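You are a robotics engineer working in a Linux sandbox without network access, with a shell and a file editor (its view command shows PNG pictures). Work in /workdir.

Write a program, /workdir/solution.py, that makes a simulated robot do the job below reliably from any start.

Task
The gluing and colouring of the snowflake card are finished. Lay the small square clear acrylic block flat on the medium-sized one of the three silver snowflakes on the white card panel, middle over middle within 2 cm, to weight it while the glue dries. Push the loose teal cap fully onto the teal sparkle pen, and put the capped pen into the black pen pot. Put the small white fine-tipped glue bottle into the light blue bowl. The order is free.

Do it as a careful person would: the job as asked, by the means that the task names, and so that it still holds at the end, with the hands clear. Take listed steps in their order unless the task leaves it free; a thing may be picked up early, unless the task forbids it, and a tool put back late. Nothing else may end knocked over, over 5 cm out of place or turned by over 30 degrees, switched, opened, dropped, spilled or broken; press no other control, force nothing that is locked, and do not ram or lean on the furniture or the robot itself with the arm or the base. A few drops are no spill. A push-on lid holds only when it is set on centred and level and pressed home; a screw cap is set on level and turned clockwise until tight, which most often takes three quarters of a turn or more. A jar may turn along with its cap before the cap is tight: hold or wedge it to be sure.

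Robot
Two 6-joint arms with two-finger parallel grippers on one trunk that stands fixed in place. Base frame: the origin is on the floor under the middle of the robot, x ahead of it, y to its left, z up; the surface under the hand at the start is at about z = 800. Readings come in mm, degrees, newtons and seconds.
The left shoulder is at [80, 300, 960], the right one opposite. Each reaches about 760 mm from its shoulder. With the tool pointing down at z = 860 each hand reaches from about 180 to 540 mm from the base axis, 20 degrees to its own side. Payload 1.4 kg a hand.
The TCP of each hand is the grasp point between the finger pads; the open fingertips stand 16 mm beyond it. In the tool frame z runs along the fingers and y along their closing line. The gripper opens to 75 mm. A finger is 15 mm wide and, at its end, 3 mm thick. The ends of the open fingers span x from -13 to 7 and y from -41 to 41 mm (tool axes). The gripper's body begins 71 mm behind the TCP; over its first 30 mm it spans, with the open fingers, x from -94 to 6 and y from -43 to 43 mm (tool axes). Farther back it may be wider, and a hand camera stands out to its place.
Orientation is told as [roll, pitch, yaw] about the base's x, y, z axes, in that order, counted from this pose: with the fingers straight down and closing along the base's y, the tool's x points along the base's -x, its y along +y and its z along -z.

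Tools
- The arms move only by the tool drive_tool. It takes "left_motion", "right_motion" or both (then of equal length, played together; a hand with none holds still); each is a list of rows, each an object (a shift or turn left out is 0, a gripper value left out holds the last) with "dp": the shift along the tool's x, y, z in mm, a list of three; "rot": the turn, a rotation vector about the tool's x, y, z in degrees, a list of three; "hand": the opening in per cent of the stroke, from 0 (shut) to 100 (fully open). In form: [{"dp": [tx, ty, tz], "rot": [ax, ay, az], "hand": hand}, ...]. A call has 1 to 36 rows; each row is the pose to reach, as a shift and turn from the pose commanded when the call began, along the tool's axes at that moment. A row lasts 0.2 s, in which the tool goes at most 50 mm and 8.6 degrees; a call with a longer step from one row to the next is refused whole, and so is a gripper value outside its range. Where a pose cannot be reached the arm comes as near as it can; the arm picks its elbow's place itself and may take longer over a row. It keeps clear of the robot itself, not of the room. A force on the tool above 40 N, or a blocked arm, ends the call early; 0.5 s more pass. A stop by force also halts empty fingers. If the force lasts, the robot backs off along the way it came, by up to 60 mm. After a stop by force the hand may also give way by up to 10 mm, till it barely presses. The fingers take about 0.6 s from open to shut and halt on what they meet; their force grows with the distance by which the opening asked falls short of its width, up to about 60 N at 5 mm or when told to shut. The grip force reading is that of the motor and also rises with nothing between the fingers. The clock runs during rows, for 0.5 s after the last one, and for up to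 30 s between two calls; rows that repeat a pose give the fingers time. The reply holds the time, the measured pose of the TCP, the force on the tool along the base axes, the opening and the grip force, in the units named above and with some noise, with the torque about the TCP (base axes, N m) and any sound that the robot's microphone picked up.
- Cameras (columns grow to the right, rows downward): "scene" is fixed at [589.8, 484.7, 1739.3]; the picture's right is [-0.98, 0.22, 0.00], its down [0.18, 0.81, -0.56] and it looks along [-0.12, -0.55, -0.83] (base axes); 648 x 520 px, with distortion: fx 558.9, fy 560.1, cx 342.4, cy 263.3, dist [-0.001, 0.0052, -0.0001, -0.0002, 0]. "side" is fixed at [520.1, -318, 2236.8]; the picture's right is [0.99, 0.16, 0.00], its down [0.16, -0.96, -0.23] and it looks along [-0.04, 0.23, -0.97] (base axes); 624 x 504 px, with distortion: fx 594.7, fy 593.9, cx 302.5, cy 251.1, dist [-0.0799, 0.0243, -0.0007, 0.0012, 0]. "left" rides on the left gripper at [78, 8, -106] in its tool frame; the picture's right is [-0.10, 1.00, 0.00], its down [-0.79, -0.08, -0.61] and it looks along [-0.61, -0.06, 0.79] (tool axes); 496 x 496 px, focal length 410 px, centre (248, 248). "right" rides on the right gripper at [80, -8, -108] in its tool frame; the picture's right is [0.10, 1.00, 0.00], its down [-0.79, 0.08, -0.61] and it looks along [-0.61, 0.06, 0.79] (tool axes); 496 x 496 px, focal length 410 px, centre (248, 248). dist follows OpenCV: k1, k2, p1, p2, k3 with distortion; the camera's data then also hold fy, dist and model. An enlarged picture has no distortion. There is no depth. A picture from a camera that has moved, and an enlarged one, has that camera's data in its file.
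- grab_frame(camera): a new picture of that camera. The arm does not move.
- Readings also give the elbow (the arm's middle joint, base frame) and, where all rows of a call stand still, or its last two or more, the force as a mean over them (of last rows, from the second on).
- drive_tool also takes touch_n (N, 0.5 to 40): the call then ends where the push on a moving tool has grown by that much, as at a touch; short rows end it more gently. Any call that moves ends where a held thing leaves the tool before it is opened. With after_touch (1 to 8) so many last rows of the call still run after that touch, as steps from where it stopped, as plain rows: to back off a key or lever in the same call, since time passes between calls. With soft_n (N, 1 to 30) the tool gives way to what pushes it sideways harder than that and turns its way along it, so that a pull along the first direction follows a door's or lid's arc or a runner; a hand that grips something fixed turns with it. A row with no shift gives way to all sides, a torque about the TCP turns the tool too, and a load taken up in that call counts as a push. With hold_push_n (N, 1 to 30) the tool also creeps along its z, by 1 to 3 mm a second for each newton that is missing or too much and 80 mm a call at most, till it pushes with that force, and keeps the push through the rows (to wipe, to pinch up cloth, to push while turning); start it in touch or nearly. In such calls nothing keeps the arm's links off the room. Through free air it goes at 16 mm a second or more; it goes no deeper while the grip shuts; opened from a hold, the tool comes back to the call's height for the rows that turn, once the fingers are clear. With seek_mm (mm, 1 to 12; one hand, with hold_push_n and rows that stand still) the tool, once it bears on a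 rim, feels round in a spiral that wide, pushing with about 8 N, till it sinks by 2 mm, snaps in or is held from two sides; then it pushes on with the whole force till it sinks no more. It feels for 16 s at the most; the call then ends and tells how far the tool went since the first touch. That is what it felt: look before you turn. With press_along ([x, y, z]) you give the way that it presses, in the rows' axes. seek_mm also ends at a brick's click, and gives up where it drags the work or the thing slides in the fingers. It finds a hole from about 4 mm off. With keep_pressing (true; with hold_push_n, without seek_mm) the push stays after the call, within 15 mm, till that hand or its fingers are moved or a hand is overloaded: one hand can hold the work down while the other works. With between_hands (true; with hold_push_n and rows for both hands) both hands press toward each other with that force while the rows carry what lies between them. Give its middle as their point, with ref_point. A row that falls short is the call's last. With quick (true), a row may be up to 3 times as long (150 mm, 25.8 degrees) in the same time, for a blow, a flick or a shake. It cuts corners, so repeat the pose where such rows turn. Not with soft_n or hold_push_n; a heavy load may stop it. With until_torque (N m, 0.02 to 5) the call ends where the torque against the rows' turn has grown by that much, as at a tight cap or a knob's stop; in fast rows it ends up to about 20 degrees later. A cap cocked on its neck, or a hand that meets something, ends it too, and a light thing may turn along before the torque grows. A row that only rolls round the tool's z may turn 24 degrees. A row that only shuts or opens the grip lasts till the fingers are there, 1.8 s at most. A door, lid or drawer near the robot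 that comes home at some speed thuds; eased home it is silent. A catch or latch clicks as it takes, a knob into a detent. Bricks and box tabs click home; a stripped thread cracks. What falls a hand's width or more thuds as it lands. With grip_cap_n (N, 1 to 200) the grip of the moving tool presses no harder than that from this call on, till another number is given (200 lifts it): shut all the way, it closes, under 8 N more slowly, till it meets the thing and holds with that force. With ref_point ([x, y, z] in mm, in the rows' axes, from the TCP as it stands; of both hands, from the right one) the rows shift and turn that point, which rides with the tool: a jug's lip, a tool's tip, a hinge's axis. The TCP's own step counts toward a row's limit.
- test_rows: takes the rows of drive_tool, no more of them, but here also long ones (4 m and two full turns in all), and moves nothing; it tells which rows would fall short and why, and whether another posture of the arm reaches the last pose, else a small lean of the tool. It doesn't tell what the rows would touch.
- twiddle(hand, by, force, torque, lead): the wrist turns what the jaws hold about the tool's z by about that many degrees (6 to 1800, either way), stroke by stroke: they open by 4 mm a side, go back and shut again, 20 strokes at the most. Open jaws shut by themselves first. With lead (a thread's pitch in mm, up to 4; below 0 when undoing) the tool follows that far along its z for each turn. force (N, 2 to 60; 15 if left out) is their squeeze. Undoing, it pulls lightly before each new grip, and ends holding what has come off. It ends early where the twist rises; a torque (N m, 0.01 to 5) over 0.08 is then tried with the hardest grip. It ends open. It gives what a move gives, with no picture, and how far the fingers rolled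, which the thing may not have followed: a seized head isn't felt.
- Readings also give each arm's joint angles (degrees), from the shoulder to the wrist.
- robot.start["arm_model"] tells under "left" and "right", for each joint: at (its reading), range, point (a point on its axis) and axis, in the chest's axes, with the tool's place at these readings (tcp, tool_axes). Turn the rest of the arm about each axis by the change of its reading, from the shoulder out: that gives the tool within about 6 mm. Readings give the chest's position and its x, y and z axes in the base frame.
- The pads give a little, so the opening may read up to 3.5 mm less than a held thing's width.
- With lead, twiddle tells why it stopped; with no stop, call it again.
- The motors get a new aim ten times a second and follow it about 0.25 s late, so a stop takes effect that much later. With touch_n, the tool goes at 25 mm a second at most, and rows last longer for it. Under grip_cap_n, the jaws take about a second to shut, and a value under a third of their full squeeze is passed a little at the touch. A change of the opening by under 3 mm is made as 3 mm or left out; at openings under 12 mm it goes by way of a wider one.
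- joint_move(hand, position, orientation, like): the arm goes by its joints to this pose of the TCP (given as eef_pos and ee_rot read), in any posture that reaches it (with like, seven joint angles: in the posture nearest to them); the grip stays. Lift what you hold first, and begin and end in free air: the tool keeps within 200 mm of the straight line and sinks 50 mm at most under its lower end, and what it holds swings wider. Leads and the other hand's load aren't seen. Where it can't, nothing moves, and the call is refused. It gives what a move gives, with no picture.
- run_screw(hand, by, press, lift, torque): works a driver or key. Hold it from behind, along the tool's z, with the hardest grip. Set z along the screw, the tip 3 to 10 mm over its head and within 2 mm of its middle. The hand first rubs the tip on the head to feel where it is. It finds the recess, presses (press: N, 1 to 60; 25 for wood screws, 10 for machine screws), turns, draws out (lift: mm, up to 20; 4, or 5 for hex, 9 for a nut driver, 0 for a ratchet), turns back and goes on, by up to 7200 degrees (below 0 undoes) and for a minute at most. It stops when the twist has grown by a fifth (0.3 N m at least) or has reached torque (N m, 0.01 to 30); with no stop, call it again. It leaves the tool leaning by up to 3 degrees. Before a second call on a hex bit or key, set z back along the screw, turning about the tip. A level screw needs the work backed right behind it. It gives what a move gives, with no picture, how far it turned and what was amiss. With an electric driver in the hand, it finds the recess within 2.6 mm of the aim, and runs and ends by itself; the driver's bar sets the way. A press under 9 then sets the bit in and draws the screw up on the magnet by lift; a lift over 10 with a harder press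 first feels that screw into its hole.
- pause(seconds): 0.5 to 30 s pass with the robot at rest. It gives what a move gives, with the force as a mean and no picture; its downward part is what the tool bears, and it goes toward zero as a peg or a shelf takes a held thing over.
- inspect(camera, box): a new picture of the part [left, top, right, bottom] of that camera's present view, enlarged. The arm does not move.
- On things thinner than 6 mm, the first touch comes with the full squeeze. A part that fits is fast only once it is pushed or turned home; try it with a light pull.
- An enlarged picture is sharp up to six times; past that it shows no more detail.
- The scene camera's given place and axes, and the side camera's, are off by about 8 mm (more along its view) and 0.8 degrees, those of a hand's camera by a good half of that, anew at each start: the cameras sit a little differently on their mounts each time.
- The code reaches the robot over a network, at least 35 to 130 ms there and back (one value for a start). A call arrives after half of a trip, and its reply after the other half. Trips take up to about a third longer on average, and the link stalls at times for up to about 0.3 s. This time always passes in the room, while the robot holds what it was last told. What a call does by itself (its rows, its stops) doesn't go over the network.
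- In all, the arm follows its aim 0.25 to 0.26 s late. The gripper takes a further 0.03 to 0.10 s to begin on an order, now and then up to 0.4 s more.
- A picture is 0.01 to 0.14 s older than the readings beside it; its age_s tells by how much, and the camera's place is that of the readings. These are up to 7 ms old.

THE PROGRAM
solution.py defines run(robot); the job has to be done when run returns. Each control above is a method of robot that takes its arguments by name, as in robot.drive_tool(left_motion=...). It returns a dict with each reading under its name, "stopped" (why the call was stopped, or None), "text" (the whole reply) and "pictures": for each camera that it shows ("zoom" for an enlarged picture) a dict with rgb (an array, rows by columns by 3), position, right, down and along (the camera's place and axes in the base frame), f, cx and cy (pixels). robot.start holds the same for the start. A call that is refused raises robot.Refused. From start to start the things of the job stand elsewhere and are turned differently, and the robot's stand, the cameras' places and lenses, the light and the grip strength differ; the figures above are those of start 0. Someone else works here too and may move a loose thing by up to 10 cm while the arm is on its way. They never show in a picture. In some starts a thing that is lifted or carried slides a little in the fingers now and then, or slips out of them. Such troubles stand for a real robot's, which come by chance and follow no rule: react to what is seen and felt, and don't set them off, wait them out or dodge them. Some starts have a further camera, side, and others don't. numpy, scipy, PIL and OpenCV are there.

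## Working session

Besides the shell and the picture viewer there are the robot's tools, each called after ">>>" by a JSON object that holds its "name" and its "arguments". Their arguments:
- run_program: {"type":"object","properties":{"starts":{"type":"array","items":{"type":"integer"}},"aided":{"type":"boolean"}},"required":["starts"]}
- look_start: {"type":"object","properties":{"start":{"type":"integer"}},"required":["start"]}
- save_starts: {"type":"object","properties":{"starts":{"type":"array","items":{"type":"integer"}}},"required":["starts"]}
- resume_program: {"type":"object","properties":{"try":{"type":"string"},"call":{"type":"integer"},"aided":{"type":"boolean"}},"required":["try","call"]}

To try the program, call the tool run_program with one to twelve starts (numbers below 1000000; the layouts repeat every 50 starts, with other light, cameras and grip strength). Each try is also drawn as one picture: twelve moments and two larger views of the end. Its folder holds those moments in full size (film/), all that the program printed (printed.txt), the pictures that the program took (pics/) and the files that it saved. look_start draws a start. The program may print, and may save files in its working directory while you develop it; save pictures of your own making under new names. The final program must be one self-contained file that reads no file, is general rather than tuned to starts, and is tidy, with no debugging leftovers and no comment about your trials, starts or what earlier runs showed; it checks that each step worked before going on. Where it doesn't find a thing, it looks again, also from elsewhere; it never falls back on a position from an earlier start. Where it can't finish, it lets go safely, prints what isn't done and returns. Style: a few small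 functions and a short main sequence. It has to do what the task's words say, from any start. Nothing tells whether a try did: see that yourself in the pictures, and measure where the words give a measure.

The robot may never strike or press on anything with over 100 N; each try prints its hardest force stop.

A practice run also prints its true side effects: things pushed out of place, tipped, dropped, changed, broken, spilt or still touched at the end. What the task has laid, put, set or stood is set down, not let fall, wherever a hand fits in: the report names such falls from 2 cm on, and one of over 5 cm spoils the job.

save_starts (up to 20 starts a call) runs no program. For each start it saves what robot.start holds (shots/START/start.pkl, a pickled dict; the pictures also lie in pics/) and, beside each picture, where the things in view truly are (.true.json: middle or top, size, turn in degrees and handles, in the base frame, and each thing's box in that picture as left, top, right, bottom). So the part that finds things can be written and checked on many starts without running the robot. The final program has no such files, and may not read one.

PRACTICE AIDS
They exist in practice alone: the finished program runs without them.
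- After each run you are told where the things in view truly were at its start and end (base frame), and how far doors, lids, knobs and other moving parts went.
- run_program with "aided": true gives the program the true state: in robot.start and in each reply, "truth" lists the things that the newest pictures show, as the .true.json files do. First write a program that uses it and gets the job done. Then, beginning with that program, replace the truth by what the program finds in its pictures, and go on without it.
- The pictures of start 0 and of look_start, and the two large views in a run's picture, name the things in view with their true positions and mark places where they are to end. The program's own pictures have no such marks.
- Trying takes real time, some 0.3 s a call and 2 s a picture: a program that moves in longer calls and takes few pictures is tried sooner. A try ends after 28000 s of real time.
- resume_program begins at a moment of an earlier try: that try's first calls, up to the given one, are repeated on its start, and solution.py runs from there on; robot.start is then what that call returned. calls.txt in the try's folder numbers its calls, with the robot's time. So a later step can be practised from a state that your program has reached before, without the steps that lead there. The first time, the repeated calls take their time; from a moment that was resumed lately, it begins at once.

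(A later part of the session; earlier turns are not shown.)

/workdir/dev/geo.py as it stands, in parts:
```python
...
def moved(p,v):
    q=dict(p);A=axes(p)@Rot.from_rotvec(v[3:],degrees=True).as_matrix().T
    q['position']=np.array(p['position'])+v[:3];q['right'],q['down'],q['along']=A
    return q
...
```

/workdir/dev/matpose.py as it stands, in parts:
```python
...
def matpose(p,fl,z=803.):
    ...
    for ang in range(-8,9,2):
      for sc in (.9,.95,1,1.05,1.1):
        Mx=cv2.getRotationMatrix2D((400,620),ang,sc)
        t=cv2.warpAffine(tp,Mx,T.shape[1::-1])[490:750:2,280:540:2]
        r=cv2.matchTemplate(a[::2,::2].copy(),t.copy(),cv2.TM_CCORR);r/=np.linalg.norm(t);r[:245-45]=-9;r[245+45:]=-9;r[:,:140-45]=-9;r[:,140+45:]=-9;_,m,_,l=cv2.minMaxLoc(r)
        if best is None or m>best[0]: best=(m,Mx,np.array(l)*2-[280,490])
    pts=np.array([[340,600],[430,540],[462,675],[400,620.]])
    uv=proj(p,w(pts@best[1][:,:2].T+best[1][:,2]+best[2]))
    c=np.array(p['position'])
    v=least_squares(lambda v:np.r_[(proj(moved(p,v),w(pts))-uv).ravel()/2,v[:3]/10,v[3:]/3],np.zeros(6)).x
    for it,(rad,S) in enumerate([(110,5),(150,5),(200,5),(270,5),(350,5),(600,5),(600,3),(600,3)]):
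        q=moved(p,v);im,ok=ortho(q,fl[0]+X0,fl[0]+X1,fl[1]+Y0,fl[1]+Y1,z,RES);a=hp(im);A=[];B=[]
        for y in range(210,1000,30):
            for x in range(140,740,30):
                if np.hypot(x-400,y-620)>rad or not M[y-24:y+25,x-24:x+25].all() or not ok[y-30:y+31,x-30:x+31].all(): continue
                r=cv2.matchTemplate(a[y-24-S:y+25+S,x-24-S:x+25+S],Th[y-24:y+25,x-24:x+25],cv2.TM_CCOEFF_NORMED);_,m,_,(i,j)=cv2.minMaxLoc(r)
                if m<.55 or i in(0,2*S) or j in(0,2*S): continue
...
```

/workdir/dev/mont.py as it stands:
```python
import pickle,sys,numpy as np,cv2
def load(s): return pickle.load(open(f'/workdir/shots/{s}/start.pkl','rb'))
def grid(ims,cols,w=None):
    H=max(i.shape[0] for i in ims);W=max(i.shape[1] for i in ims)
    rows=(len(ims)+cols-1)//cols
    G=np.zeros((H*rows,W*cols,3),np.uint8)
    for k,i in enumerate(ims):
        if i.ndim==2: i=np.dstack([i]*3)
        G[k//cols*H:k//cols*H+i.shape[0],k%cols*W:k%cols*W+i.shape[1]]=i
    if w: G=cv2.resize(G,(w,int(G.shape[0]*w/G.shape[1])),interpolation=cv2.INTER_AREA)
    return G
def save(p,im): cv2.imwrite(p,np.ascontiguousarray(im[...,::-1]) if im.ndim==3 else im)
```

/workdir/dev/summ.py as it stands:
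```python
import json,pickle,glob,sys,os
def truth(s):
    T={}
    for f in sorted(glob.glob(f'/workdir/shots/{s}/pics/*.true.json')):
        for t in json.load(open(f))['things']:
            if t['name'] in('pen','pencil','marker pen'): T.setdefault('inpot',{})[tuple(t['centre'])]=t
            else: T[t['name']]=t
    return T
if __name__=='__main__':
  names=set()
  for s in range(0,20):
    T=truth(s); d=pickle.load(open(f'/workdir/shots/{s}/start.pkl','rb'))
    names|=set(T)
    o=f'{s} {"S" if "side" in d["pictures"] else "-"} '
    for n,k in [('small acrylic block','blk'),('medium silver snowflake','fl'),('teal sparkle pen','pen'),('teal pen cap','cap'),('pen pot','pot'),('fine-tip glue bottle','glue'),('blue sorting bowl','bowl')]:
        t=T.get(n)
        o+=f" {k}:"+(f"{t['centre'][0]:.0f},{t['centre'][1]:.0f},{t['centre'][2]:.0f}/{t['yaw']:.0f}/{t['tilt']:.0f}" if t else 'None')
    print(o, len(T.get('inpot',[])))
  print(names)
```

```bash
cd /workdir; mkdir -p src; cat > src/00_head.py <<'E'
"""Weight the snowflake with the block, cap the teal pen and pot it, put the glue in the bowl.

Lengths are in mm and angles in degrees, in the base frame. A pose is (position, tool axes).
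"""
from dataclasses import dataclass
from itertools import product

import cv2
import numpy as np
from scipy import ndimage, signal
from scipy.optimize import least_squares
from scipy.spatial.transform import Rotation

X, Y, Z = np.eye(3)
TABLE, MAT, CARD = 800.0, 803.0, 804.0
GRID_PITCH = 25.4


class Trouble(Exception):
    """A step did not work out."""


E
cat > src/10_geometry.py <<'E'
# ---------------------------------------------------------------- geometry

SIDES = {"left": 1, "right": -1}
TOOL_DOWN = np.diag([-1.0, 1.0, -1.0])
LINKS = np.array([264.0, 252.24, 74.0])
FOREARM_BEND = 13.76
WRIST_TO_TCP = np.array([44.0, 0.0, 166.3])
JOINT_MIN = np.array([-148, -88, 2, -88, 2, -118])
JOINT_MAX = np.array([173, 118, 175, 88, 178, 118])
JOINT_STIFFNESS = np.array([80, 80, 80, 10, 10, 10])  # N m per radian


def unit(v):
    return v / np.linalg.norm(v)


def turn(vector):
    return Rotation.from_rotvec(vector, degrees=True).as_matrix()


def turn_vector(matrix):
    return Rotation.from_matrix(matrix).as_rotvec(degrees=True)


def level(heading):
    return np.array([np.cos(np.radians(heading)), np.sin(np.radians(heading)), 0.0])


def bearing(v):
    return np.degrees(np.arctan2(v[1], v[0]))


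def attitude(heading, pitch, roll=0.0):
    """Tool axes with the fingers pointing along heading, pitch degrees below level."""
    return turn(Z * heading) @ turn(Y * (pitch - 90)) @ turn(Z * roll) @ TOOL_DOWN


def compose(a, b):
    return a[0] + a[1] @ b[0], a[1] @ b[1]


def inverse(pose):
    return -pose[1].T @ pose[0], pose[1].T


def nudge(pose, step):
    """The pose after a shift and turn (six numbers) along its own axes."""
    return compose(pose, (step[:3], turn(step[3:])))


def difference(a, b):
    """The step that nudges pose a onto pose b."""
    shift, axes = compose(inverse(a), b)
    return np.r_[shift, turn_vector(axes)]


def shifted(pose, shift):
    return pose[0] + shift, pose[1]


def link_angles(q):
    return np.radians([q[1], q[1] + q[2] - FOREARM_BEND, q[1] + q[2] + q[3]])


def arm_points(side, q):
    """Elbow, wrist pitch joint and wrist yaw joint."""
    angles = link_angles(q)
    out, up = 20 + np.cumsum(LINKS * np.sin(angles)), np.cumsum(LINKS * np.cos(angles))
    return [60, 300 * side, 960] + np.outer(out, level(-side * q[0])) + np.outer(up, Z)


def forward(side, q):
    wrist = [q[1] + q[2] + q[3] - 180, side * (q[4] - 90), side * q[5]]
    axes = turn(Z * -side * q[0]) @ Rotation.from_euler("YXZ", wrist, degrees=True).as_matrix()
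    axes = axes @ TOOL_DOWN
    return arm_points(side, q)[2] + axes @ WRIST_TO_TCP, axes


def solve_joints(side, pose):
    """Joint angles for a pose, and the room (mm or degrees) left to the nearest limit."""
    wrist = pose[0] - pose[1] @ WRIST_TO_TCP - [60, 300 * side, 960]
    swing = bearing(wrist)
    local = turn(Z * -swing) @ pose[1] @ TOOL_DOWN
    pitch, yaw, roll = Rotation.from_matrix(local).as_euler("YXZ", degrees=True)
    out = np.hypot(*wrist[:2]) - 20 + LINKS[2] * np.sin(np.radians(pitch))
    up = wrist[2] + LINKS[2] * np.cos(np.radians(pitch))
    a, b, span = LINKS[0], LINKS[1], np.hypot(out, up)
    bend = np.arccos(np.clip((span**2 - a**2 - b**2) / (2 * a * b), -1, 1))
    shoulder = np.degrees(np.arctan2(out, up) - np.arctan2(b * np.sin(bend), a + b * np.cos(bend)))
    elbow = np.degrees(bend) + FOREARM_BEND
    q = np.array([-side * swing, shoulder, elbow, pitch + 180 - shoulder - elbow,
                  90 + side * yaw, side * roll])
    return q, min(a + b - span, *(q - JOINT_MIN), *(JOINT_MAX - q))


E
cat > src/20_pictures.py <<'E'
# ---------------------------------------------------------------- pictures

def camera_pose(picture):
    axes = np.array([picture["right"], picture["down"], picture["along"]], float)
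    return np.array(picture["position"], float), Rotation.from_matrix(axes.T).as_matrix()


@dataclass
class View:
    """A picture with its camera's corrected pose and its colour for the grey of the mat."""
    picture: dict
    pose: tuple
    grey: np.ndarray

    def project(self, points):
        local = (points - self.pose[0]) @ self.pose[1]
        depth = np.maximum(local[..., 2], 1.0)
        x, y, p = local[..., 0] / depth, local[..., 1] / depth, self.picture
        k1, k2, p1, p2, k3 = p.get("dist", np.zeros(5))
        r2 = x * x + y * y
        gain = 1 + r2 * (k1 + r2 * (k2 + r2 * k3))
        u = x * gain + 2 * p1 * x * y + p2 * (r2 + 2 * x * x)
        v = y * gain + 2 * p2 * x * y + p1 * (r2 + 2 * y * y)
        return np.stack([p["cx"] + p["f"] * u, p["cy"] + p.get("fy", p["f"]) * v], axis=-1)

    def sample(self, points):
        """Log colours, relative to the mat, at a grid of points, and which of them are in view."""
        rgb = self.picture["rgb"]
        pixels = (self.project(points) - 0.5).astype(np.float32)
        seen = ((pixels > 0) & (pixels < np.array(rgb.shape[1::-1]) - 1)).all(axis=-1)
        colour = cv2.remap(np.ascontiguousarray(rgb), pixels[..., 0], pixels[..., 1],
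                           cv2.INTER_LINEAR, borderMode=cv2.BORDER_REPLICATE)
        return np.log((colour + 8.0) / (self.grey + 8.0)).astype(np.float32), seen


def patch(middle, half, step, along=X, across=Y):
    """A grid of points in a plane: columns run along the first direction, rows along the second."""
    u, v = (np.arange(-round(h / step), round(h / step) + 1) * step for h in np.broadcast_to(half, 2))
    return middle + u[None, :, None] * along + v[:, None, None] * across


def at_height(point, z):
    return np.array([point[0], point[1], z], float)


def peak(score):
    return np.unravel_index(np.argmax(score), score.shape)


def find_flake(view, near, half):
    """The medium snowflake: spokes all round, out to 25 mm, and bare card just beyond that."""
    points = patch(at_height(near, CARD), half, 1.0)
    colour, seen = view.sample(points)
    light = np.clip(160 + 50 * colour.mean(axis=2), 0, 255)
    ink = np.minimum(abs(light - cv2.medianBlur(light.astype(np.uint8), 41)) / 50, 0.2) * seen
    y, x = np.mgrid[-31:32, -31:32]
    radius = np.hypot(x, y)
    disc, ring = (radius > 9) & (radius < 25), (radius > 27) & (radius < 31)
    spokes, inside, beyond = (abs(signal.fftconvolve(ink, k / abs(k).sum(), "same"))
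                              for k in (disc * np.exp(12j * np.arctan2(y, x)), disc, ring))
    score = spokes / np.sqrt(inside + 0.01) * np.clip(1.3 - beyond / (inside + 0.01), 0, 1)
    return points[peak(score)], score.max()


def grid_crossings(view, near):
    """Where the heavy lines of the mat's inch grid seem to cross."""
    points = patch(at_height(near, MAT), 200, 0.5)
    colour, seen = view.sample(points)
    light = colour.mean(axis=2)
    ridges = [ndimage.gaussian_filter(light, sigma, order=order)
              for sigma, order in (((2.0, 9), (2, 0)), ((9, 2.0), (0, 2)))]
    score = np.minimum(*ridges) * ndimage.minimum_filter(seen, 25)
    return points[(score == ndimage.maximum_filter(score, 61)) & (score > 0.001)]


def fit_lattice(points):
    """The mapping from the points to grid cells that most of them agree with, and those points."""
    best = None, np.zeros(len(points), bool)
    for seed in points[np.argsort(np.linalg.norm(points - np.median(points, axis=0), axis=1))[:20]]:
        mapping = np.vstack([np.c_[np.eye(2), -seed] / GRID_PITCH, Z])
        for reach, slack in ((45, 0.2), (70, 0.15), (100, 0.1), (150, 0.08), (400, 0.06), (400, 0.04)):
            cells = cv2.perspectiveTransform(points[None], mapping)[0]
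            good = (abs(cells - cells.round()).max(axis=1) < slack) & (np.linalg.norm(points - seed, axis=1) < reach)
            if good.sum() < 6 or min(np.ptp(cells[good].round(), axis=0)) < 1:
                break
            if reach < 100:
                mapping[:2] = np.linalg.lstsq(np.c_[points[good], np.ones(good.sum())], cells[good].round(), rcond=None)[0].T
            else:
                mapping = cv2.findHomography(points[good], cells[good].round())[0]
            if mapping is None:
                break
        else:
            best = max(best, (mapping, good), key=lambda fit: fit[1].sum())
    return best


def pose_over_mat(view, near):
    """The camera's pose in the axes of the mat's grid, counted from the snowflake, or None."""
    flake, score = find_flake(view, near, 80)
    crossings = grid_crossings(view, flake)
    if score < 0.04 or len(crossings) < 20:
        return None
    mapping, good = fit_lattice(crossings[:, :2])
    if good.sum() < 20:
        return None
    cells = cv2.perspectiveTransform(np.vstack([flake, crossings[good]])[None, :, :2], mapping)[0]
    marks = np.c_[(cells[1:].round() - cells[0]) * GRID_PITCH, np.full(good.sum(), MAT - CARD)]
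    start, pixels = shifted(view.pose, -flake), view.project(crossings[good])
    fit = least_squares(lambda step: (View(view.picture, nudge(start, step), view.grey).project(marks) - pixels).ravel(),
                        np.zeros(6), loss="soft_l1", f_scale=0.5)
    return nudge(start, fit.x)


def mat_colour(view, flake):
    colour, seen = view.sample(patch(at_height(flake, MAT), 90, 3.0))
    return np.exp(np.median(colour[seen], axis=0)) * (view.grey + 8) - 8


def fingertip_pixels(pictures):
    """The tips of the open fingers, which alone stay dark in all of a hand camera's pictures."""
    light = np.max([p["rgb"] for p in pictures], axis=(0, 3)).astype(np.float32)
    tips = []
    for left in (90, 290):
        window = cv2.GaussianBlur(light, (0, 0), 0.8)[160:320, left:left + 120]
        limit = (np.percentile(window[-30:], 15) + np.median(window[:25])) / 2
        labels = ndimage.label(window < limit)[0]
        rows, columns = np.nonzero(labels == np.argmax(np.bincount(labels[-1])[1:]) + 1)
        tips.append([left + columns[rows <= rows.min() + 3].mean() + 0.5, 160 + rows.min()])
    return np.array(tips)


E
cat src/0*.py src/1*.py src/2*.py > dev/sol.py
python3 - <<'E'
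import sys,time; sys.path.insert(0,'/workdir/dev')
from sol import *
from mont import load,pickle
from summ import truth
import matpose as mp, geo
np.set_printoptions(precision=1,suppress=True,linewidth=170)
G=np.full(3,170.)
for run in ['005_start1','006_start9']:
  fl,log=pickle.load(open(f'/workdir/runs/{run}/z.pkl','rb'))
  o=[];cols=[]
  for l in log[6::3]:
    p=l[-1];v=View(p,camera_pose(p),G);t=time.time()
    r=pose_over_mat(v,fl);t=time.time()-t
    w,n,e,c=mp.matpose(p,fl)
    if r is None: print('fail',find_flake(v,fl,80),len(grid_crossings(v,fl)));continue
    print(l[0],difference(camera_pose(geo.moved(p,w)),shifted(r,fl)),round(find_flake(v,fl,80)[1],3),fit_lattice(grid_crossings(v,fl)[:,:2])[1].sum(),mat_colour(v,fl),round(t,1))
for cam in ('scene','side'):
  o=[]
  for s in range(40):
    p=load(s)['pictures'][cam];fl=np.array(truth(s)['medium silver snowflake']['centre'])
    f,sc=find_flake(View(p,camera_pose(p),G),[620,0],(330,400));o.append((np.linalg.norm(f-fl),sc*1000))
  o=np.array(o);print(cam,o[:,0].max(),np.sort(o[:,1])[:8])
E
```

```text
left [ 0.   0.1  0.5 -0.   0.1  0.1] 0.1 73 [177. 186. 182.] 0.2
left [ 0.1 -0.1  0.4 -0.1  0.  -0. ] 0.084 90 [158. 166. 160.] 0.1
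left [ 1.  -0.5  0.7 -0.1 -0.   0.1] 0.084 78 [168. 177. 173.] 0.1
left [ 0.2  0.2  0.8 -0.1  0.  -0. ] 0.096 66 [164. 172. 165.] 0.1
left [ 0.3  0.2  0.7 -0.1 -0.   0. ] 0.096 88 [160. 168. 162.] 0.1
right [ 1.4  0.1  1.1 -0.1 -0.1 -0.1] 0.085 85 [151. 157. 160.] 0.1
right [ 0.5 -0.1 -0.1 -0.1 -0.  -0.1] 0.084 74 [150. 156. 159.] 0.1
right [-0.3  0.   0.8 -0.1  0.1 -0.1] 0.097 69 [158. 164. 167.] 0.2
right [ 0.5  0.1  1.4 -0.1 -0.  -0.1] 0.099 76 [163. 170. 173.] 0.1
right [-1.2 -1.2  0.1 -0.2  0.2 -0.1] 0.093 77 [141. 147. 150.] 0.1
fail (array([626., -75., 804.]), np.float64(0.03540438556737321)) 115
left [-0.1 -0.4  0.5 -0.2  0.1  0. ] 0.09 73 [129. 146. 151.] 0.1
left [-0.8 10.8 -1.8  1.8 -0.2  1.3] 0.044 60 [118. 135. 141.] 0.1
left [ 0.7 -0.4  0.2 -0.1  0.  -0. ] 0.075 65 [128. 145. 151.] 0.1
right [-0.3  0.5  0.5  0.  -0.1 -0.1] 0.092 90 [141. 149. 146.] 0.1
right [ 0.3  0.7  0.1  0.1 -0.1 -0. ] 0.105 79 [133. 139. 137.] 0.1
right [ 0.3  0.2  0.1 -0.  -0.  -0.1] 0.1 94 [132. 139. 136.] 0.1
right [ 0.7  0.9  0.7  0.  -0.1 -0.1] 0.092 93 [128. 135. 133.] 0.1
right [ 0.5  0.6  1.  -0.  -0.1 -0. ] 0.083 87 [124. 130. 127.] 0.1
right [ 0.1 -0.1 -0.4 -0.   0.1  0. ] 0.09 99 [127. 133. 130.] 0.1
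scene 31.76476034853718 [63.3 67.6 69.  71.1 72.6 76.2 77.  78.5]
side 20.615528128088304 [65.3 72.7 73.1 73.3 73.4 73.7 73.8 74.3]
```

```bash
cd /workdir; sed -i 's/if score < 0.04 or/if score < 0.06 or/' src/20_pictures.py; cat > src/30_arm.py <<'E'
# ---------------------------------------------------------------- the arms

FULL_OPENING = 75.0
FINGERTIPS = np.array([[6.0, -39.0, 16.0], [6.0, 39.0, 16.0]])
TRUNK = np.array([[0, y, 135, 905] for y in range(-400, 401, 50)], float)
NOTHING = np.zeros((0, 3))


def hand_points(opening):
    """Points all over the hand and its camera, in tool axes."""
    points = []
    for z in range(16, -57, -12):
        for x in np.linspace(7, max(-94, -5 - 1.05 * (16 - z) - 1.3 * max(0, -27 - z)), 8):
            points += [(x, s * (opening / 2 + t), z) for s in (-1, 1) for t in (0, 3 + 0.3 * (16 - z))]
    points += product(np.linspace(-94, 6, 8), np.linspace(-45, 45, 7), (-71, -86, -101))
    points += [(-44, 0, z) + 33 * level(a) for z in range(-120, -201, -20) for a in range(0, 360, 30)]
    points += [(x, y, -120) for x in range(-10, 80, 10) for y in (-10, 10)]
    points += [(89 + x, y, z - 120) for x, z in ((17, 2), (-17, -2), (2, -17), (-2, 17)) for y in (-22, 0, 22)]
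    return np.array(points, float)


def gap_to(points, posts):
    """The least gap between points and upright cylinders given as x, y, radius, top."""
    beside = np.linalg.norm(points[:, None, :2] - posts[:, :2], axis=2) - posts[:, 2]
    return np.maximum(beside, points[:, 2:] - posts[:, 3]).min()


def eased(count):
    t = np.arange(1, count + 1) / count
    return t * t * (3 - 2 * t)


class Arm:
    """One arm, worked in true poses: its readings are corrected by what calibration found."""

    def __init__(self, robot, name, readings):
        self.robot, self.name, self.side, self.readings = robot, name, SIDES[name], readings
        self.mount = compose(inverse(self.read_pose()), camera_pose(robot.start["pictures"][name]))
        self.errors = np.zeros(21)  # joint offsets, sag, the tool's offset, the camera's offset
        self.grey = np.full(3, 170.0)
        self.load = NOTHING  # points on what it holds, in tool axes

    def read_pose(self):
        axes = Rotation.from_euler("xyz", self.readings[self.name + "_ee_rot"], degrees=True).as_matrix()
        return np.array(self.readings[self.name + "_eef_pos"], float), axes @ TOOL_DOWN

    def to_true(self, read):
        q = solve_joints(self.side, read)[0]
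        levers = np.array([[1, 0.6, 0.25], [0, 1, 0.4], [0, 0, 1]]) @ np.sin(link_angles(q))
        bent = q + self.errors[:6] + np.r_[0, self.errors[6:9] * levers, 0, 0]
        return nudge(nudge(read, difference(forward(self.side, q), forward(self.side, bent))), self.errors[9:15])

    def to_read(self, true):
        return compose(true, compose(inverse(self.to_true(true)), true))

    def pose(self):
        return self.to_true(self.read_pose())

    def opening(self):
        return self.readings[self.name + "_grip_width"]

    def room(self, pose):
        return solve_joints(self.side, self.to_read(pose))[1]

    def corrected(self, picture):
        tool = self.to_true(compose(camera_pose(picture), inverse(self.mount)))
        return compose(tool, nudge(self.mount, self.errors[15:]))

    def clearance(self, pose, posts, opening=None):
        """The least gap between the posts or the trunk and the forearm, the hand or its load."""
        hand = hand_points(self.opening() if opening is None else opening)
        elbow, wrist, joint = arm_points(self.side, solve_joints(self.side, pose)[0])
        outward = np.cross(joint - wrist, np.cross(Z, joint - [60, 300 * self.side, 0]))
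        links = np.vstack([np.linspace(elbow, wrist, 8), joint, joint - 65 * unit(outward)])
        posts = np.vstack([TRUNK, posts])
        return min(gap_to(np.vstack([hand, self.load]) @ pose[1].T + pose[0], posts),
                   gap_to(links, posts) - 42, links[:, 2].min() - 42 - TABLE)

    def drive(self, steps, **options):
        """Run rows, given as steps from the present aim. A stop of the call is Trouble."""
        rows = [{"dp": list(step[:3]), "rot": list(step[3:])} for step in steps]
        self.call(rows, **options)
        if self.readings["stopped"]:
            raise Trouble(f"{self.name} hand: {self.readings['stopped']}")

    def call(self, rows, **options):
        self.readings.update(self.robot.drive_tool(**{self.name + "_motion": rows}, **options))

    def grip(self, opening, force=200):
        self.call([{"hand": min(100.0, 100 * opening / FULL_OPENING)}], grip_cap_n=force)

    def step(self, goal, speed=60):
        """One straight move from where the hand is read to be, which also takes out its lag."""
        step = difference(self.read_pose(), self.to_read(goal))
        rows = max(np.linalg.norm(step[:3]) / (0.2 * speed), np.linalg.norm(step[3:]) / 4)
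        self.drive([step * t for t in eased(min(int(rows) + 1, 36))])

    def settle(self, goal, within=1.2, tries=5):
        for _ in range(tries):
            miss = difference(self.pose(), goal)
            if np.linalg.norm(miss[:3]) < within and np.linalg.norm(miss[3:]) < 0.5 * within:
                break
            self.step(goal)

    def slide(self, goal, stops=(0.3, 0.7, 1.0), speed=60):
        """Go along a straight line, coming back onto it at each stop."""
        start = self.pose()
        for t in stops:
            self.step(nudge(start, difference(start, goal) * t), speed)

    def joint_path(self, poses):
        joints = [solve_joints(self.side, self.to_read(pose))[0] for pose in poses]
        return np.vstack([np.linspace(a, b, int(abs(b - a).max() / 2.5) + 2) for a, b in zip(joints, joints[1:])])

    def route(self, goal, posts):
        """A joint path to the goal that keeps off the posts and the table, rising only as needed."""
        start, routes = self.pose(), []
        bounds = np.vstack([posts, [500, 0, 2000, TABLE + 10]])
        wanted = min(25, *(self.clearance(pose, bounds) - 3 for pose in (start, goal)))
        for first, last in sorted(product((0, 50, 110, 180, 260), repeat=2), key=sum):
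            over = [self.raised(start, first), self.raised(goal, last)]
            path = self.joint_path([start, *over, goal])
            gap = min(self.clearance(self.to_true(forward(self.side, q)), bounds) for q in path)
            if gap >= wanted:
                return path
            routes.append((gap, path))
        gap, path = max(routes, key=lambda route: route[0])
        if gap < min(wanted, 5):
            raise Trouble(f"the {self.name} hand finds no free way")
        return path

    def raised(self, pose, height):
        """The pose so much higher, its fingers swung forward as far as the arm needs for that."""
        hinge = level(bearing(pose[0] - [60, 300 * self.side, 0]) - 90)
        options = [(pose[0] + Z * height, turn(hinge * swing) @ pose[1]) for swing in range(0, 50, 10)]
        return next((option for option in options if height and self.room(option) > 3), pose)

    def travel(self, goal, posts, speed=160):
        poses = [forward(self.side, q) for q in self.route(goal, posts)]
        legs = [difference(a, b) for a, b in zip(poses, poses[1:])]
        clock = np.cumsum([0] + [max(np.linalg.norm(leg[:3]) / min(0.2 * speed, 30), np.linalg.norm(leg[3:]) / 5, 1e-3)
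                                 for leg in legs])
        places = np.interp(eased(int(clock[-1]) + 2) * clock[-1], clock, np.arange(len(clock)))
        rows = [nudge(poses[int(t)], legs[min(int(t), len(legs) - 1)] * (t % 1)) for t in places]
        base = self.read_pose()
        for first in range(0, len(rows), 36):
            self.drive([difference(base, row) for row in rows[first:first + 36]])
            base = rows[first:first + 36][-1]
        self.settle(goal, within=4, tries=2)

    def park(self, posts):
        self.travel((np.array([290.0, 340 * self.side, 1090]), attitude(0, 55)), posts)

    def view(self, picture):
        return View(picture, self.corrected(picture), self.grey)


class FixedCamera:
    """A camera in the room, with the correction to its given pose."""

    def __init__(self, robot, name):
        self.robot, self.name = robot, name
        self.error, self.grey = np.zeros(6), np.full(3, 170.0)

    def view(self, picture):
        return View(picture, nudge(camera_pose(picture), self.error), self.grey)


def look(camera, points=None):
    """A new view from an arm's or a fixed camera, enlarged to show the points if any are given."""
    robot, name = camera.robot, camera.name
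    if points is None:
        return camera.view(robot.grab_frame(camera=name)["pictures"][name])
    whole = camera.view(robot.start["pictures"][name])
    if isinstance(camera, Arm):
        whole.pose = compose(camera.pose(), nudge(camera.mount, camera.errors[15:]))
    size = np.array(whole.picture["rgb"].shape[1::-1])
    pixels = whole.project(np.reshape(points, (-1, 3))).clip(0, size)
    half = size * np.clip((np.ptp(pixels, axis=0) / size).max(), 1 / 6, 1) / 2
    middle = np.clip((pixels.min(axis=0) + pixels.max(axis=0)) / 2, half, size - half)
    box = [int(round(v)) for v in (*(middle - half), *(middle + half))]
    return camera.view(robot.inspect(camera=name, box=box)["pictures"]["zoom"])


E
cat > src/40_calib.py <<'E'
# ---------------------------------------------------------------- calibration

ERROR_SPREAD = np.r_[np.full(6, 1.2), np.full(3, 0.4), np.full(3, 3.0), 0.7, 0.7, 3.0, np.full(3, 4.0), np.full(3, 0.3)]
VIEW_SPREAD = np.r_[np.full(3, 1.0), np.full(3, 0.15)]


def viewpoint(arm, target, posts, swing, pitch, roll, nearest=200):
    """A free pose from which the hand's camera sees the target just beyond the fingertips."""
    axes = attitude(bearing(target - [60, 300 * arm.side, 0]) + swing * arm.side, pitch, roll * arm.side)
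    for distance in range(nearest, 600, 20):
        pose = target - axes @ (arm.mount[0] + distance * np.array([-0.37, 0.0, 0.93])), axes
        if pose[0][2] > TABLE + 80 and arm.room(pose) > 6 and arm.clearance(pose, posts) > 30:
            return pose
    return None


def survey_mat(arm, flake, posts):
    """Pictures of the mat from varied postures, each with the camera's pose over the mat."""
    pictures, sightings = [], []
    for swing, pitch, roll in ((0, 85, 0), (15, 60, 65), (45, 55, 20), (0, 45, 0), (-30, 55, -15),
                               (-10, 60, -65), (0, 70, 100), (0, 70, 30), (20, 70, -30), (0, 60, 0)):
        pose = viewpoint(arm, flake, posts, swing, pitch, roll)
        if pose is None or len(sightings) >= 7:
            continue
        arm.travel(pose, posts)
        view = look(arm)
        pictures.append(view.picture)
        over_mat = pose_over_mat(view, flake)
        if over_mat is not None:
            sightings.append((view.picture, over_mat))
            arm.grey = mat_colour(view, flake)
    arm.park(posts)
    if len(sightings) < 3:
        raise Trouble(f"the {arm.name} camera does not make out the mat")
    return sightings, fingertip_pixels(pictures)


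def calibrate(arms, flake, posts):
    """Fit each arm's errors so that its camera poses agree with the mat. Gives the mat's pose."""
    surveys = [survey_mat(arm, flake, posts) for arm in arms]

    def misfit(x):
        mat, parts = (at_height(x, CARD), turn(Z * x[2])), [x[2:3] / 3]
        for arm, (sightings, tips), errors in zip(arms, surveys, x[3:].reshape(len(arms), -1)):
            arm.errors = errors
            own_view = View(sightings[0][0], nudge(arm.mount, errors[15:]), arm.grey)
            parts += [errors / ERROR_SPREAD, (own_view.project(FINGERTIPS) - tips).ravel()]
            parts += [difference(arm.corrected(picture), compose(mat, over_mat)) / VIEW_SPREAD
                      for picture, over_mat in sightings]
        return np.concatenate(parts)

    x = least_squares(misfit, np.r_[flake[:2], np.zeros(1 + len(arms) * len(ERROR_SPREAD))]).x
    x = least_squares(misfit, x, loss="soft_l1", f_scale=2).x
    misfit(x)
    return at_height(x, CARD), turn(Z * x[2])


def calibrate_fixed(camera, mat):
    view = look(camera, patch(mat[0], 200, 200))
    over_mat = pose_over_mat(view, mat[0])
    if over_mat is not None:
        camera.error = difference(camera_pose(view.picture), compose(mat, over_mat))
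    camera.grey = mat_colour(view, mat[0])


E
cat > dev/build.sh <<'E'
#!/bin/bash
# build.sh [extra]: concatenates the parts (plus a dev main) into solution.py
cd /workdir; cat src/[0-9]*.py > dev/sol.py; cp dev/sol.py solution.py
[ -n "$1" ] && cat dev/devlog.py dev/$1 >> solution.py
python3 -m py_compile solution.py
E
chmod +x dev/build.sh
cat > dev/devlog.py <<'E'

import pickle, time, traceback
np.set_printoptions(precision=1,suppress=True,linewidth=200)
_F=open('log.txt','w')
def LOG(*a): print(*a,file=_F,flush=True)
TRUTH={}
def note_truth(r):
    for t in r.get('truth') or []:
        if t['name'] not in ('pen','pencil'): TRUTH[t['name']]=t
def dumpview(v): return (v.picture,v.pose,v.grey)
E
cat > dev/m_data.py <<'E'
def run(robot):
    note_truth(robot.start)
    readings=dict(robot.start)
    left,right=arms=[Arm(robot,n,readings) for n in SIDES]
    cams=[FixedCamera(robot,n) for n in ('scene','side') if n in robot.start['pictures']]
    pot=TRUTH['pen pot']['centre'];posts=np.array([[pot[0],pot[1],50,978]])
    for a in arms:
        a.step(shifted(a.pose(),Z*(985-a.pose()[0][2])),120); a.park(posts[:0])
    v=look(cams[0]);flake,sc=find_flake(v,[620,0],(330,400))
    t=time.process_time()
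    mat=calibrate(arms,flake,posts)
    LOG('flake err',mat[0]-TRUTH['medium silver snowflake']['centre'],turn_vector(mat[1]),'t',readings['time'],'cpu',round(time.process_time()-t,1))
    for a in arms: LOG(a.name,a.errors)
    D={'mat':mat,'views':[]}
    for c in cams:
        calibrate_fixed(c,mat);v=look(c);note_truth(robot.grab_frame(camera=c.name));D[c.name]=dumpview(v)
    D['truth']=dict(TRUTH)
    for n,r in [('teal pen cap',50),('teal sparkle pen',90),('pen pot',110),('fine-tip glue bottle',80),('small acrylic block',70),('blue sorting bowl',80)]:
        c=np.array(TRUTH[n]['centre']);D['zoom',n]=dumpview(look(cams[0],patch(c,r,r)))
    for a,n,pitch in [(right,'fine-tip glue bottle',60),(right,'small acrylic block',45),(left,'small acrylic block',42),(left,'teal sparkle pen',70),(left,'teal pen cap',60)]:
        c=np.array(TRUTH[n]['centre']);yaw=TRUTH[n]['yaw']
        hs={'fine-tip glue bottle':[0],'small acrylic block':[yaw+k*90 for k in range(4)],'teal sparkle pen':[-90],'teal pen cap':range(-100,30,10)}[n]
        if 'pen' in n: c=c+[0,25,0]*np.array(n=='teal sparkle pen')
        P=[(c+Z*8-attitude(h,p)[:,2]*80,attitude(h,p)) for h in hs for p in (pitch,pitch-10)]
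        P=max(P,key=lambda p:min(a.room(p),a.clearance(p,posts),20))
        try:
            a.travel(P,posts);v=look(a);note_truth(robot.grab_frame(camera='scene'));D['views'].append((n,dumpview(v),dict(TRUTH)))
        except Trouble as e: LOG(n,e)
        if a is right and 'block' in n:
            for pt in (90,60,42):
                P=(np.array([flake[0]-200,-130.,840]) if 0 else np.array([mat[0][0]-260,mat[0][1]-40.,860]),attitude(35,pt))
                if min(np.linalg.norm(P[0][:2]-TRUTH[k]['centre'][:2]) for k in ('small acrylic block','fine-tip glue bottle'))<70 or a.room(P)<3 or np.linalg.norm((P[0]-level(35)*130)[:2]-TRUTH['blue sorting bowl']['centre'][:2])<85: continue
                a.travel(P,posts);a.slide((at_height(P[0],824),P[1]));a.drive([np.r_[P[1].T@Z*-d,0,0,0] for d in (4,8,12,16,20)])
                p,R=a.pose();LOG('touch pitch',pt,'tips z',(p+FINGERTIPS@R.T)[:,2],readings['right_force']);a.slide(shifted(P,Z*20),(1,))
            a.park(posts)
    left.park(posts)
    pickle.dump(D,open('z.pkl','wb'))
E
dev/build.sh m_data.py
```

```text
(no output)
```

>>> {"name": "run_program", "arguments": {"starts": [17], "aided": true}}

```text
start 17: the program crashed; ended at 38 s after 24 calls; force stops 0; side effects: none; picture: runs/008_start17/film.png
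truly, at the start (base frame, mm): small acrylic block middle [503.0, 108.0, 805.0], turned -76.0 degrees; medium silver snowflake middle [677.0, 53.0, 804.0], turned -88.0 degrees; teal sparkle pen middle [445.0, 149.0, 806.0], turned -90.0 degrees; pen pot middle [459.0, 315.0, 849.0], turned -40.0 degrees; fine-tip glue bottle middle [525.0, -70.0, 812.0], turned -90.0 degrees; blue sorting bowl middle [367.0, -214.0, 821.0], turned 139.0 degrees; pencil middle [429.0, 304.0, 889.0], turned 22.0 degrees; marker pen middle [448.0, 327.0, 871.0], turned 67.0 degrees; pen middle [455.0, 287.0, 875.0], turned 80.0 degrees; pen middle [465.0, 343.0, 875.0], turned -104.0 degrees; pen middle [480.0, 296.0, 875.0], turned 142.0 degrees; pencil middle [489.0, 326.0, 889.0], turned -159.0 degrees; silver sparkle pen middle [614.0, -318.0, 806.0], turned 95.0 degrees; teal pen cap middle [510.0, 180.0, 820.0], turned -90.0 degrees; silver pen cap middle [619.0, -374.0, 806.0], turned 95.0 degrees; gold sparkle pen middle [651.0, -322.0, 806.0], turned 98.0 degrees
truly, at the end (base frame, mm): small acrylic block middle [503.0, 108.0, 805.0], turned -76.0 degrees; medium silver snowflake middle [677.0, 53.0, 804.0], turned -88.0 degrees; teal sparkle pen middle [445.0, 149.0, 806.0], turned -90.0 degrees; pen pot middle [459.0, 315.0, 849.0], turned -40.0 degrees; fine-tip glue bottle middle [525.0, -70.0, 812.0], turned -90.0 degrees; blue sorting bowl middle [367.0, -214.0, 821.0], turned 139.0 degrees; pencil middle [429.0, 304.0, 889.0], turned 22.0 degrees; pen middle [455.0, 287.0, 875.0], turned 80.0 degrees; marker pen middle [448.0, 327.0, 871.0], turned 67.0 degrees; pen middle [465.0, 343.0, 875.0], turned -104.0 degrees; pencil middle [489.0, 326.0, 889.0],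 turned -159.0 degrees; pen middle [480.0, 296.0, 875.0], turned 142.0 degrees; teal pen cap middle [510.0, 180.0, 820.0], turned -90.0 degrees; large acrylic block middle [605.0, 325.0, 806.0], turned -82.0 degrees; silver sparkle pen middle [614.0, -318.0, 806.0], turned 95.0 degrees; white background card middle [620.0, 450.0, 800.0], turned -94.0 degrees
Traceback (most recent call last):
  File "solution.py", line 518, in run
    mat=calibrate(arms,flake,posts)
  File "solution.py", line 472, in calibrate
    surveys = [survey_mat(arm, flake, posts) for arm in arms]
               ~~~~~~~~~~^^^^^^^^^^^^^^^^^^^
  File "solution.py", line 466, in survey_mat
    raise Trouble(f"the {arm.name} camera does not make out the mat")
<run_path>.Trouble: the left camera does not make out the mat
```

```bash
cd /workdir; cat $(ls -d runs/* | tail -1)/log.txt | cut -c1-900
```

```text
(no output)
```

```bash
cd /workdir && wc -l src/*.py dev/*.py && cat src/00_head.py src/10_geometry.py
```

```text
   22 src/00_head.py
   95 src/10_geometry.py
  131 src/20_pictures.py
  184 src/30_arm.py
   65 src/40_calib.py
   10 dev/devlog.py
   19 dev/evalcal.py
   20 dev/fitcal.py
   26 dev/fl_proto.py
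   28 dev/geo.py
   33 dev/kin.py
   37 dev/m_data.py
   47 dev/matpose.py
   12 dev/mont.py
  497 dev/sol.py
   19 dev/summ.py
 1245 total
"""Weight the snowflake with the block, cap the teal pen and pot it, put the glue in the bowl.

Lengths are in mm and angles in degrees, in the base frame. A pose is (position, tool axes).
"""
from dataclasses import dataclass
from itertools import product

import cv2
import numpy as np
from scipy import ndimage, signal
from scipy.optimize import least_squares
from scipy.spatial.transform import Rotation

X, Y, Z = np.eye(3)
TABLE, MAT, CARD = 800.0, 803.0, 804.0
GRID_PITCH = 25.4


class Trouble(Exception):
    """A step did not work out."""


# ---------------------------------------------------------------- geometry

SIDES = {"left": 1, "right": -1}
TOOL_DOWN = np.diag([-1.0, 1.0, -1.0])
LINKS = np.array([264.0, 252.24, 74.0])
FOREARM_BEND = 13.76
WRIST_TO_TCP = np.array([44.0, 0.0, 166.3])
JOINT_MIN = np.array([-148, -88, 2, -88, 2, -118])
JOINT_MAX = np.array([173, 118, 175, 88, 178, 118])
JOINT_STIFFNESS = np.array([80, 80, 80, 10, 10, 10])  # N m per radian


def unit(v):
    return v / np.linalg.norm(v)


def turn(vector):
    return Rotation.from_rotvec(vector, degrees=True).as_matrix()


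def turn_vector(matrix):
    return Rotation.from_matrix(matrix).as_rotvec(degrees=True)


def level(heading):
    return np.array([np.cos(np.radians(heading)), np.sin(np.radians(heading)), 0.0])


def bearing(v):
    return np.degrees(np.arctan2(v[1], v[0]))


def attitude(heading, pitch, roll=0.0):
    """Tool axes with the fingers pointing along heading, pitch degrees below level."""
    return turn(Z * heading) @ turn(Y * (pitch - 90)) @ turn(Z * roll) @ TOOL_DOWN


def compose(a, b):
    return a[0] + a[1] @ b[0], a[1] @ b[1]


def inverse(pose):
    return -pose[1].T @ pose[0], pose[1].T


def nudge(pose, step):
    """The pose after a shift and turn (six numbers) along its own axes."""
    return compose(pose, (step[:3], turn(step[3:])))


def difference(a, b):
    """The step that nudges pose a onto pose b."""
    shift, axes = compose(inverse(a), b)
    return np.r_[shift, turn_vector(axes)]


def shifted(pose, shift):
    return pose[0] + shift, pose[1]


def link_angles(q):
    return np.radians([q[1], q[1] + q[2] - FOREARM_BEND, q[1] + q[2] + q[3]])


def arm_points(side, q):
    """Elbow, wrist pitch joint and wrist yaw joint."""
    angles = link_angles(q)
    out, up = 20 + np.cumsum(LINKS * np.sin(angles)), np.cumsum(LINKS * np.cos(angles))
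    return [60, 300 * side, 960] + np.outer(out, level(-side * q[0])) + np.outer(up, Z)


def forward(side, q):
    wrist = [q[1] + q[2] + q[3] - 180, side * (q[4] - 90), side * q[5]]
    axes = turn(Z * -side * q[0]) @ Rotation.from_euler("YXZ", wrist, degrees=True).as_matrix()
    axes = axes @ TOOL_DOWN
    return arm_points(side, q)[2] + axes @ WRIST_TO_TCP, axes


def solve_joints(side, pose):
    """Joint angles for a pose, and the room (mm or degrees) left to the nearest limit."""
    wrist = pose[0] - pose[1] @ WRIST_TO_TCP - [60, 300 * side, 960]
    swing = bearing(wrist)
    local = turn(Z * -swing) @ pose[1] @ TOOL_DOWN
    pitch, yaw, roll = Rotation.from_matrix(local).as_euler("YXZ", degrees=True)
    out = np.hypot(*wrist[:2]) - 20 + LINKS[2] * np.sin(np.radians(pitch))
    up = wrist[2] + LINKS[2] * np.cos(np.radians(pitch))
    a, b, span = LINKS[0], LINKS[1], np.hypot(out, up)
    bend = np.arccos(np.clip((span**2 - a**2 - b**2) / (2 * a * b), -1, 1))
    shoulder = np.degrees(np.arctan2(out, up) - np.arctan2(b * np.sin(bend), a + b * np.cos(bend)))
    elbow = np.degrees(bend) + FOREARM_BEND
    q = np.array([-side * swing, shoulder, elbow, pitch + 180 - shoulder - elbow,
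                  90 + side * yaw, side * roll])
    return q, min(a + b - span, *(q - JOINT_MIN), *(JOINT_MAX - q))
```

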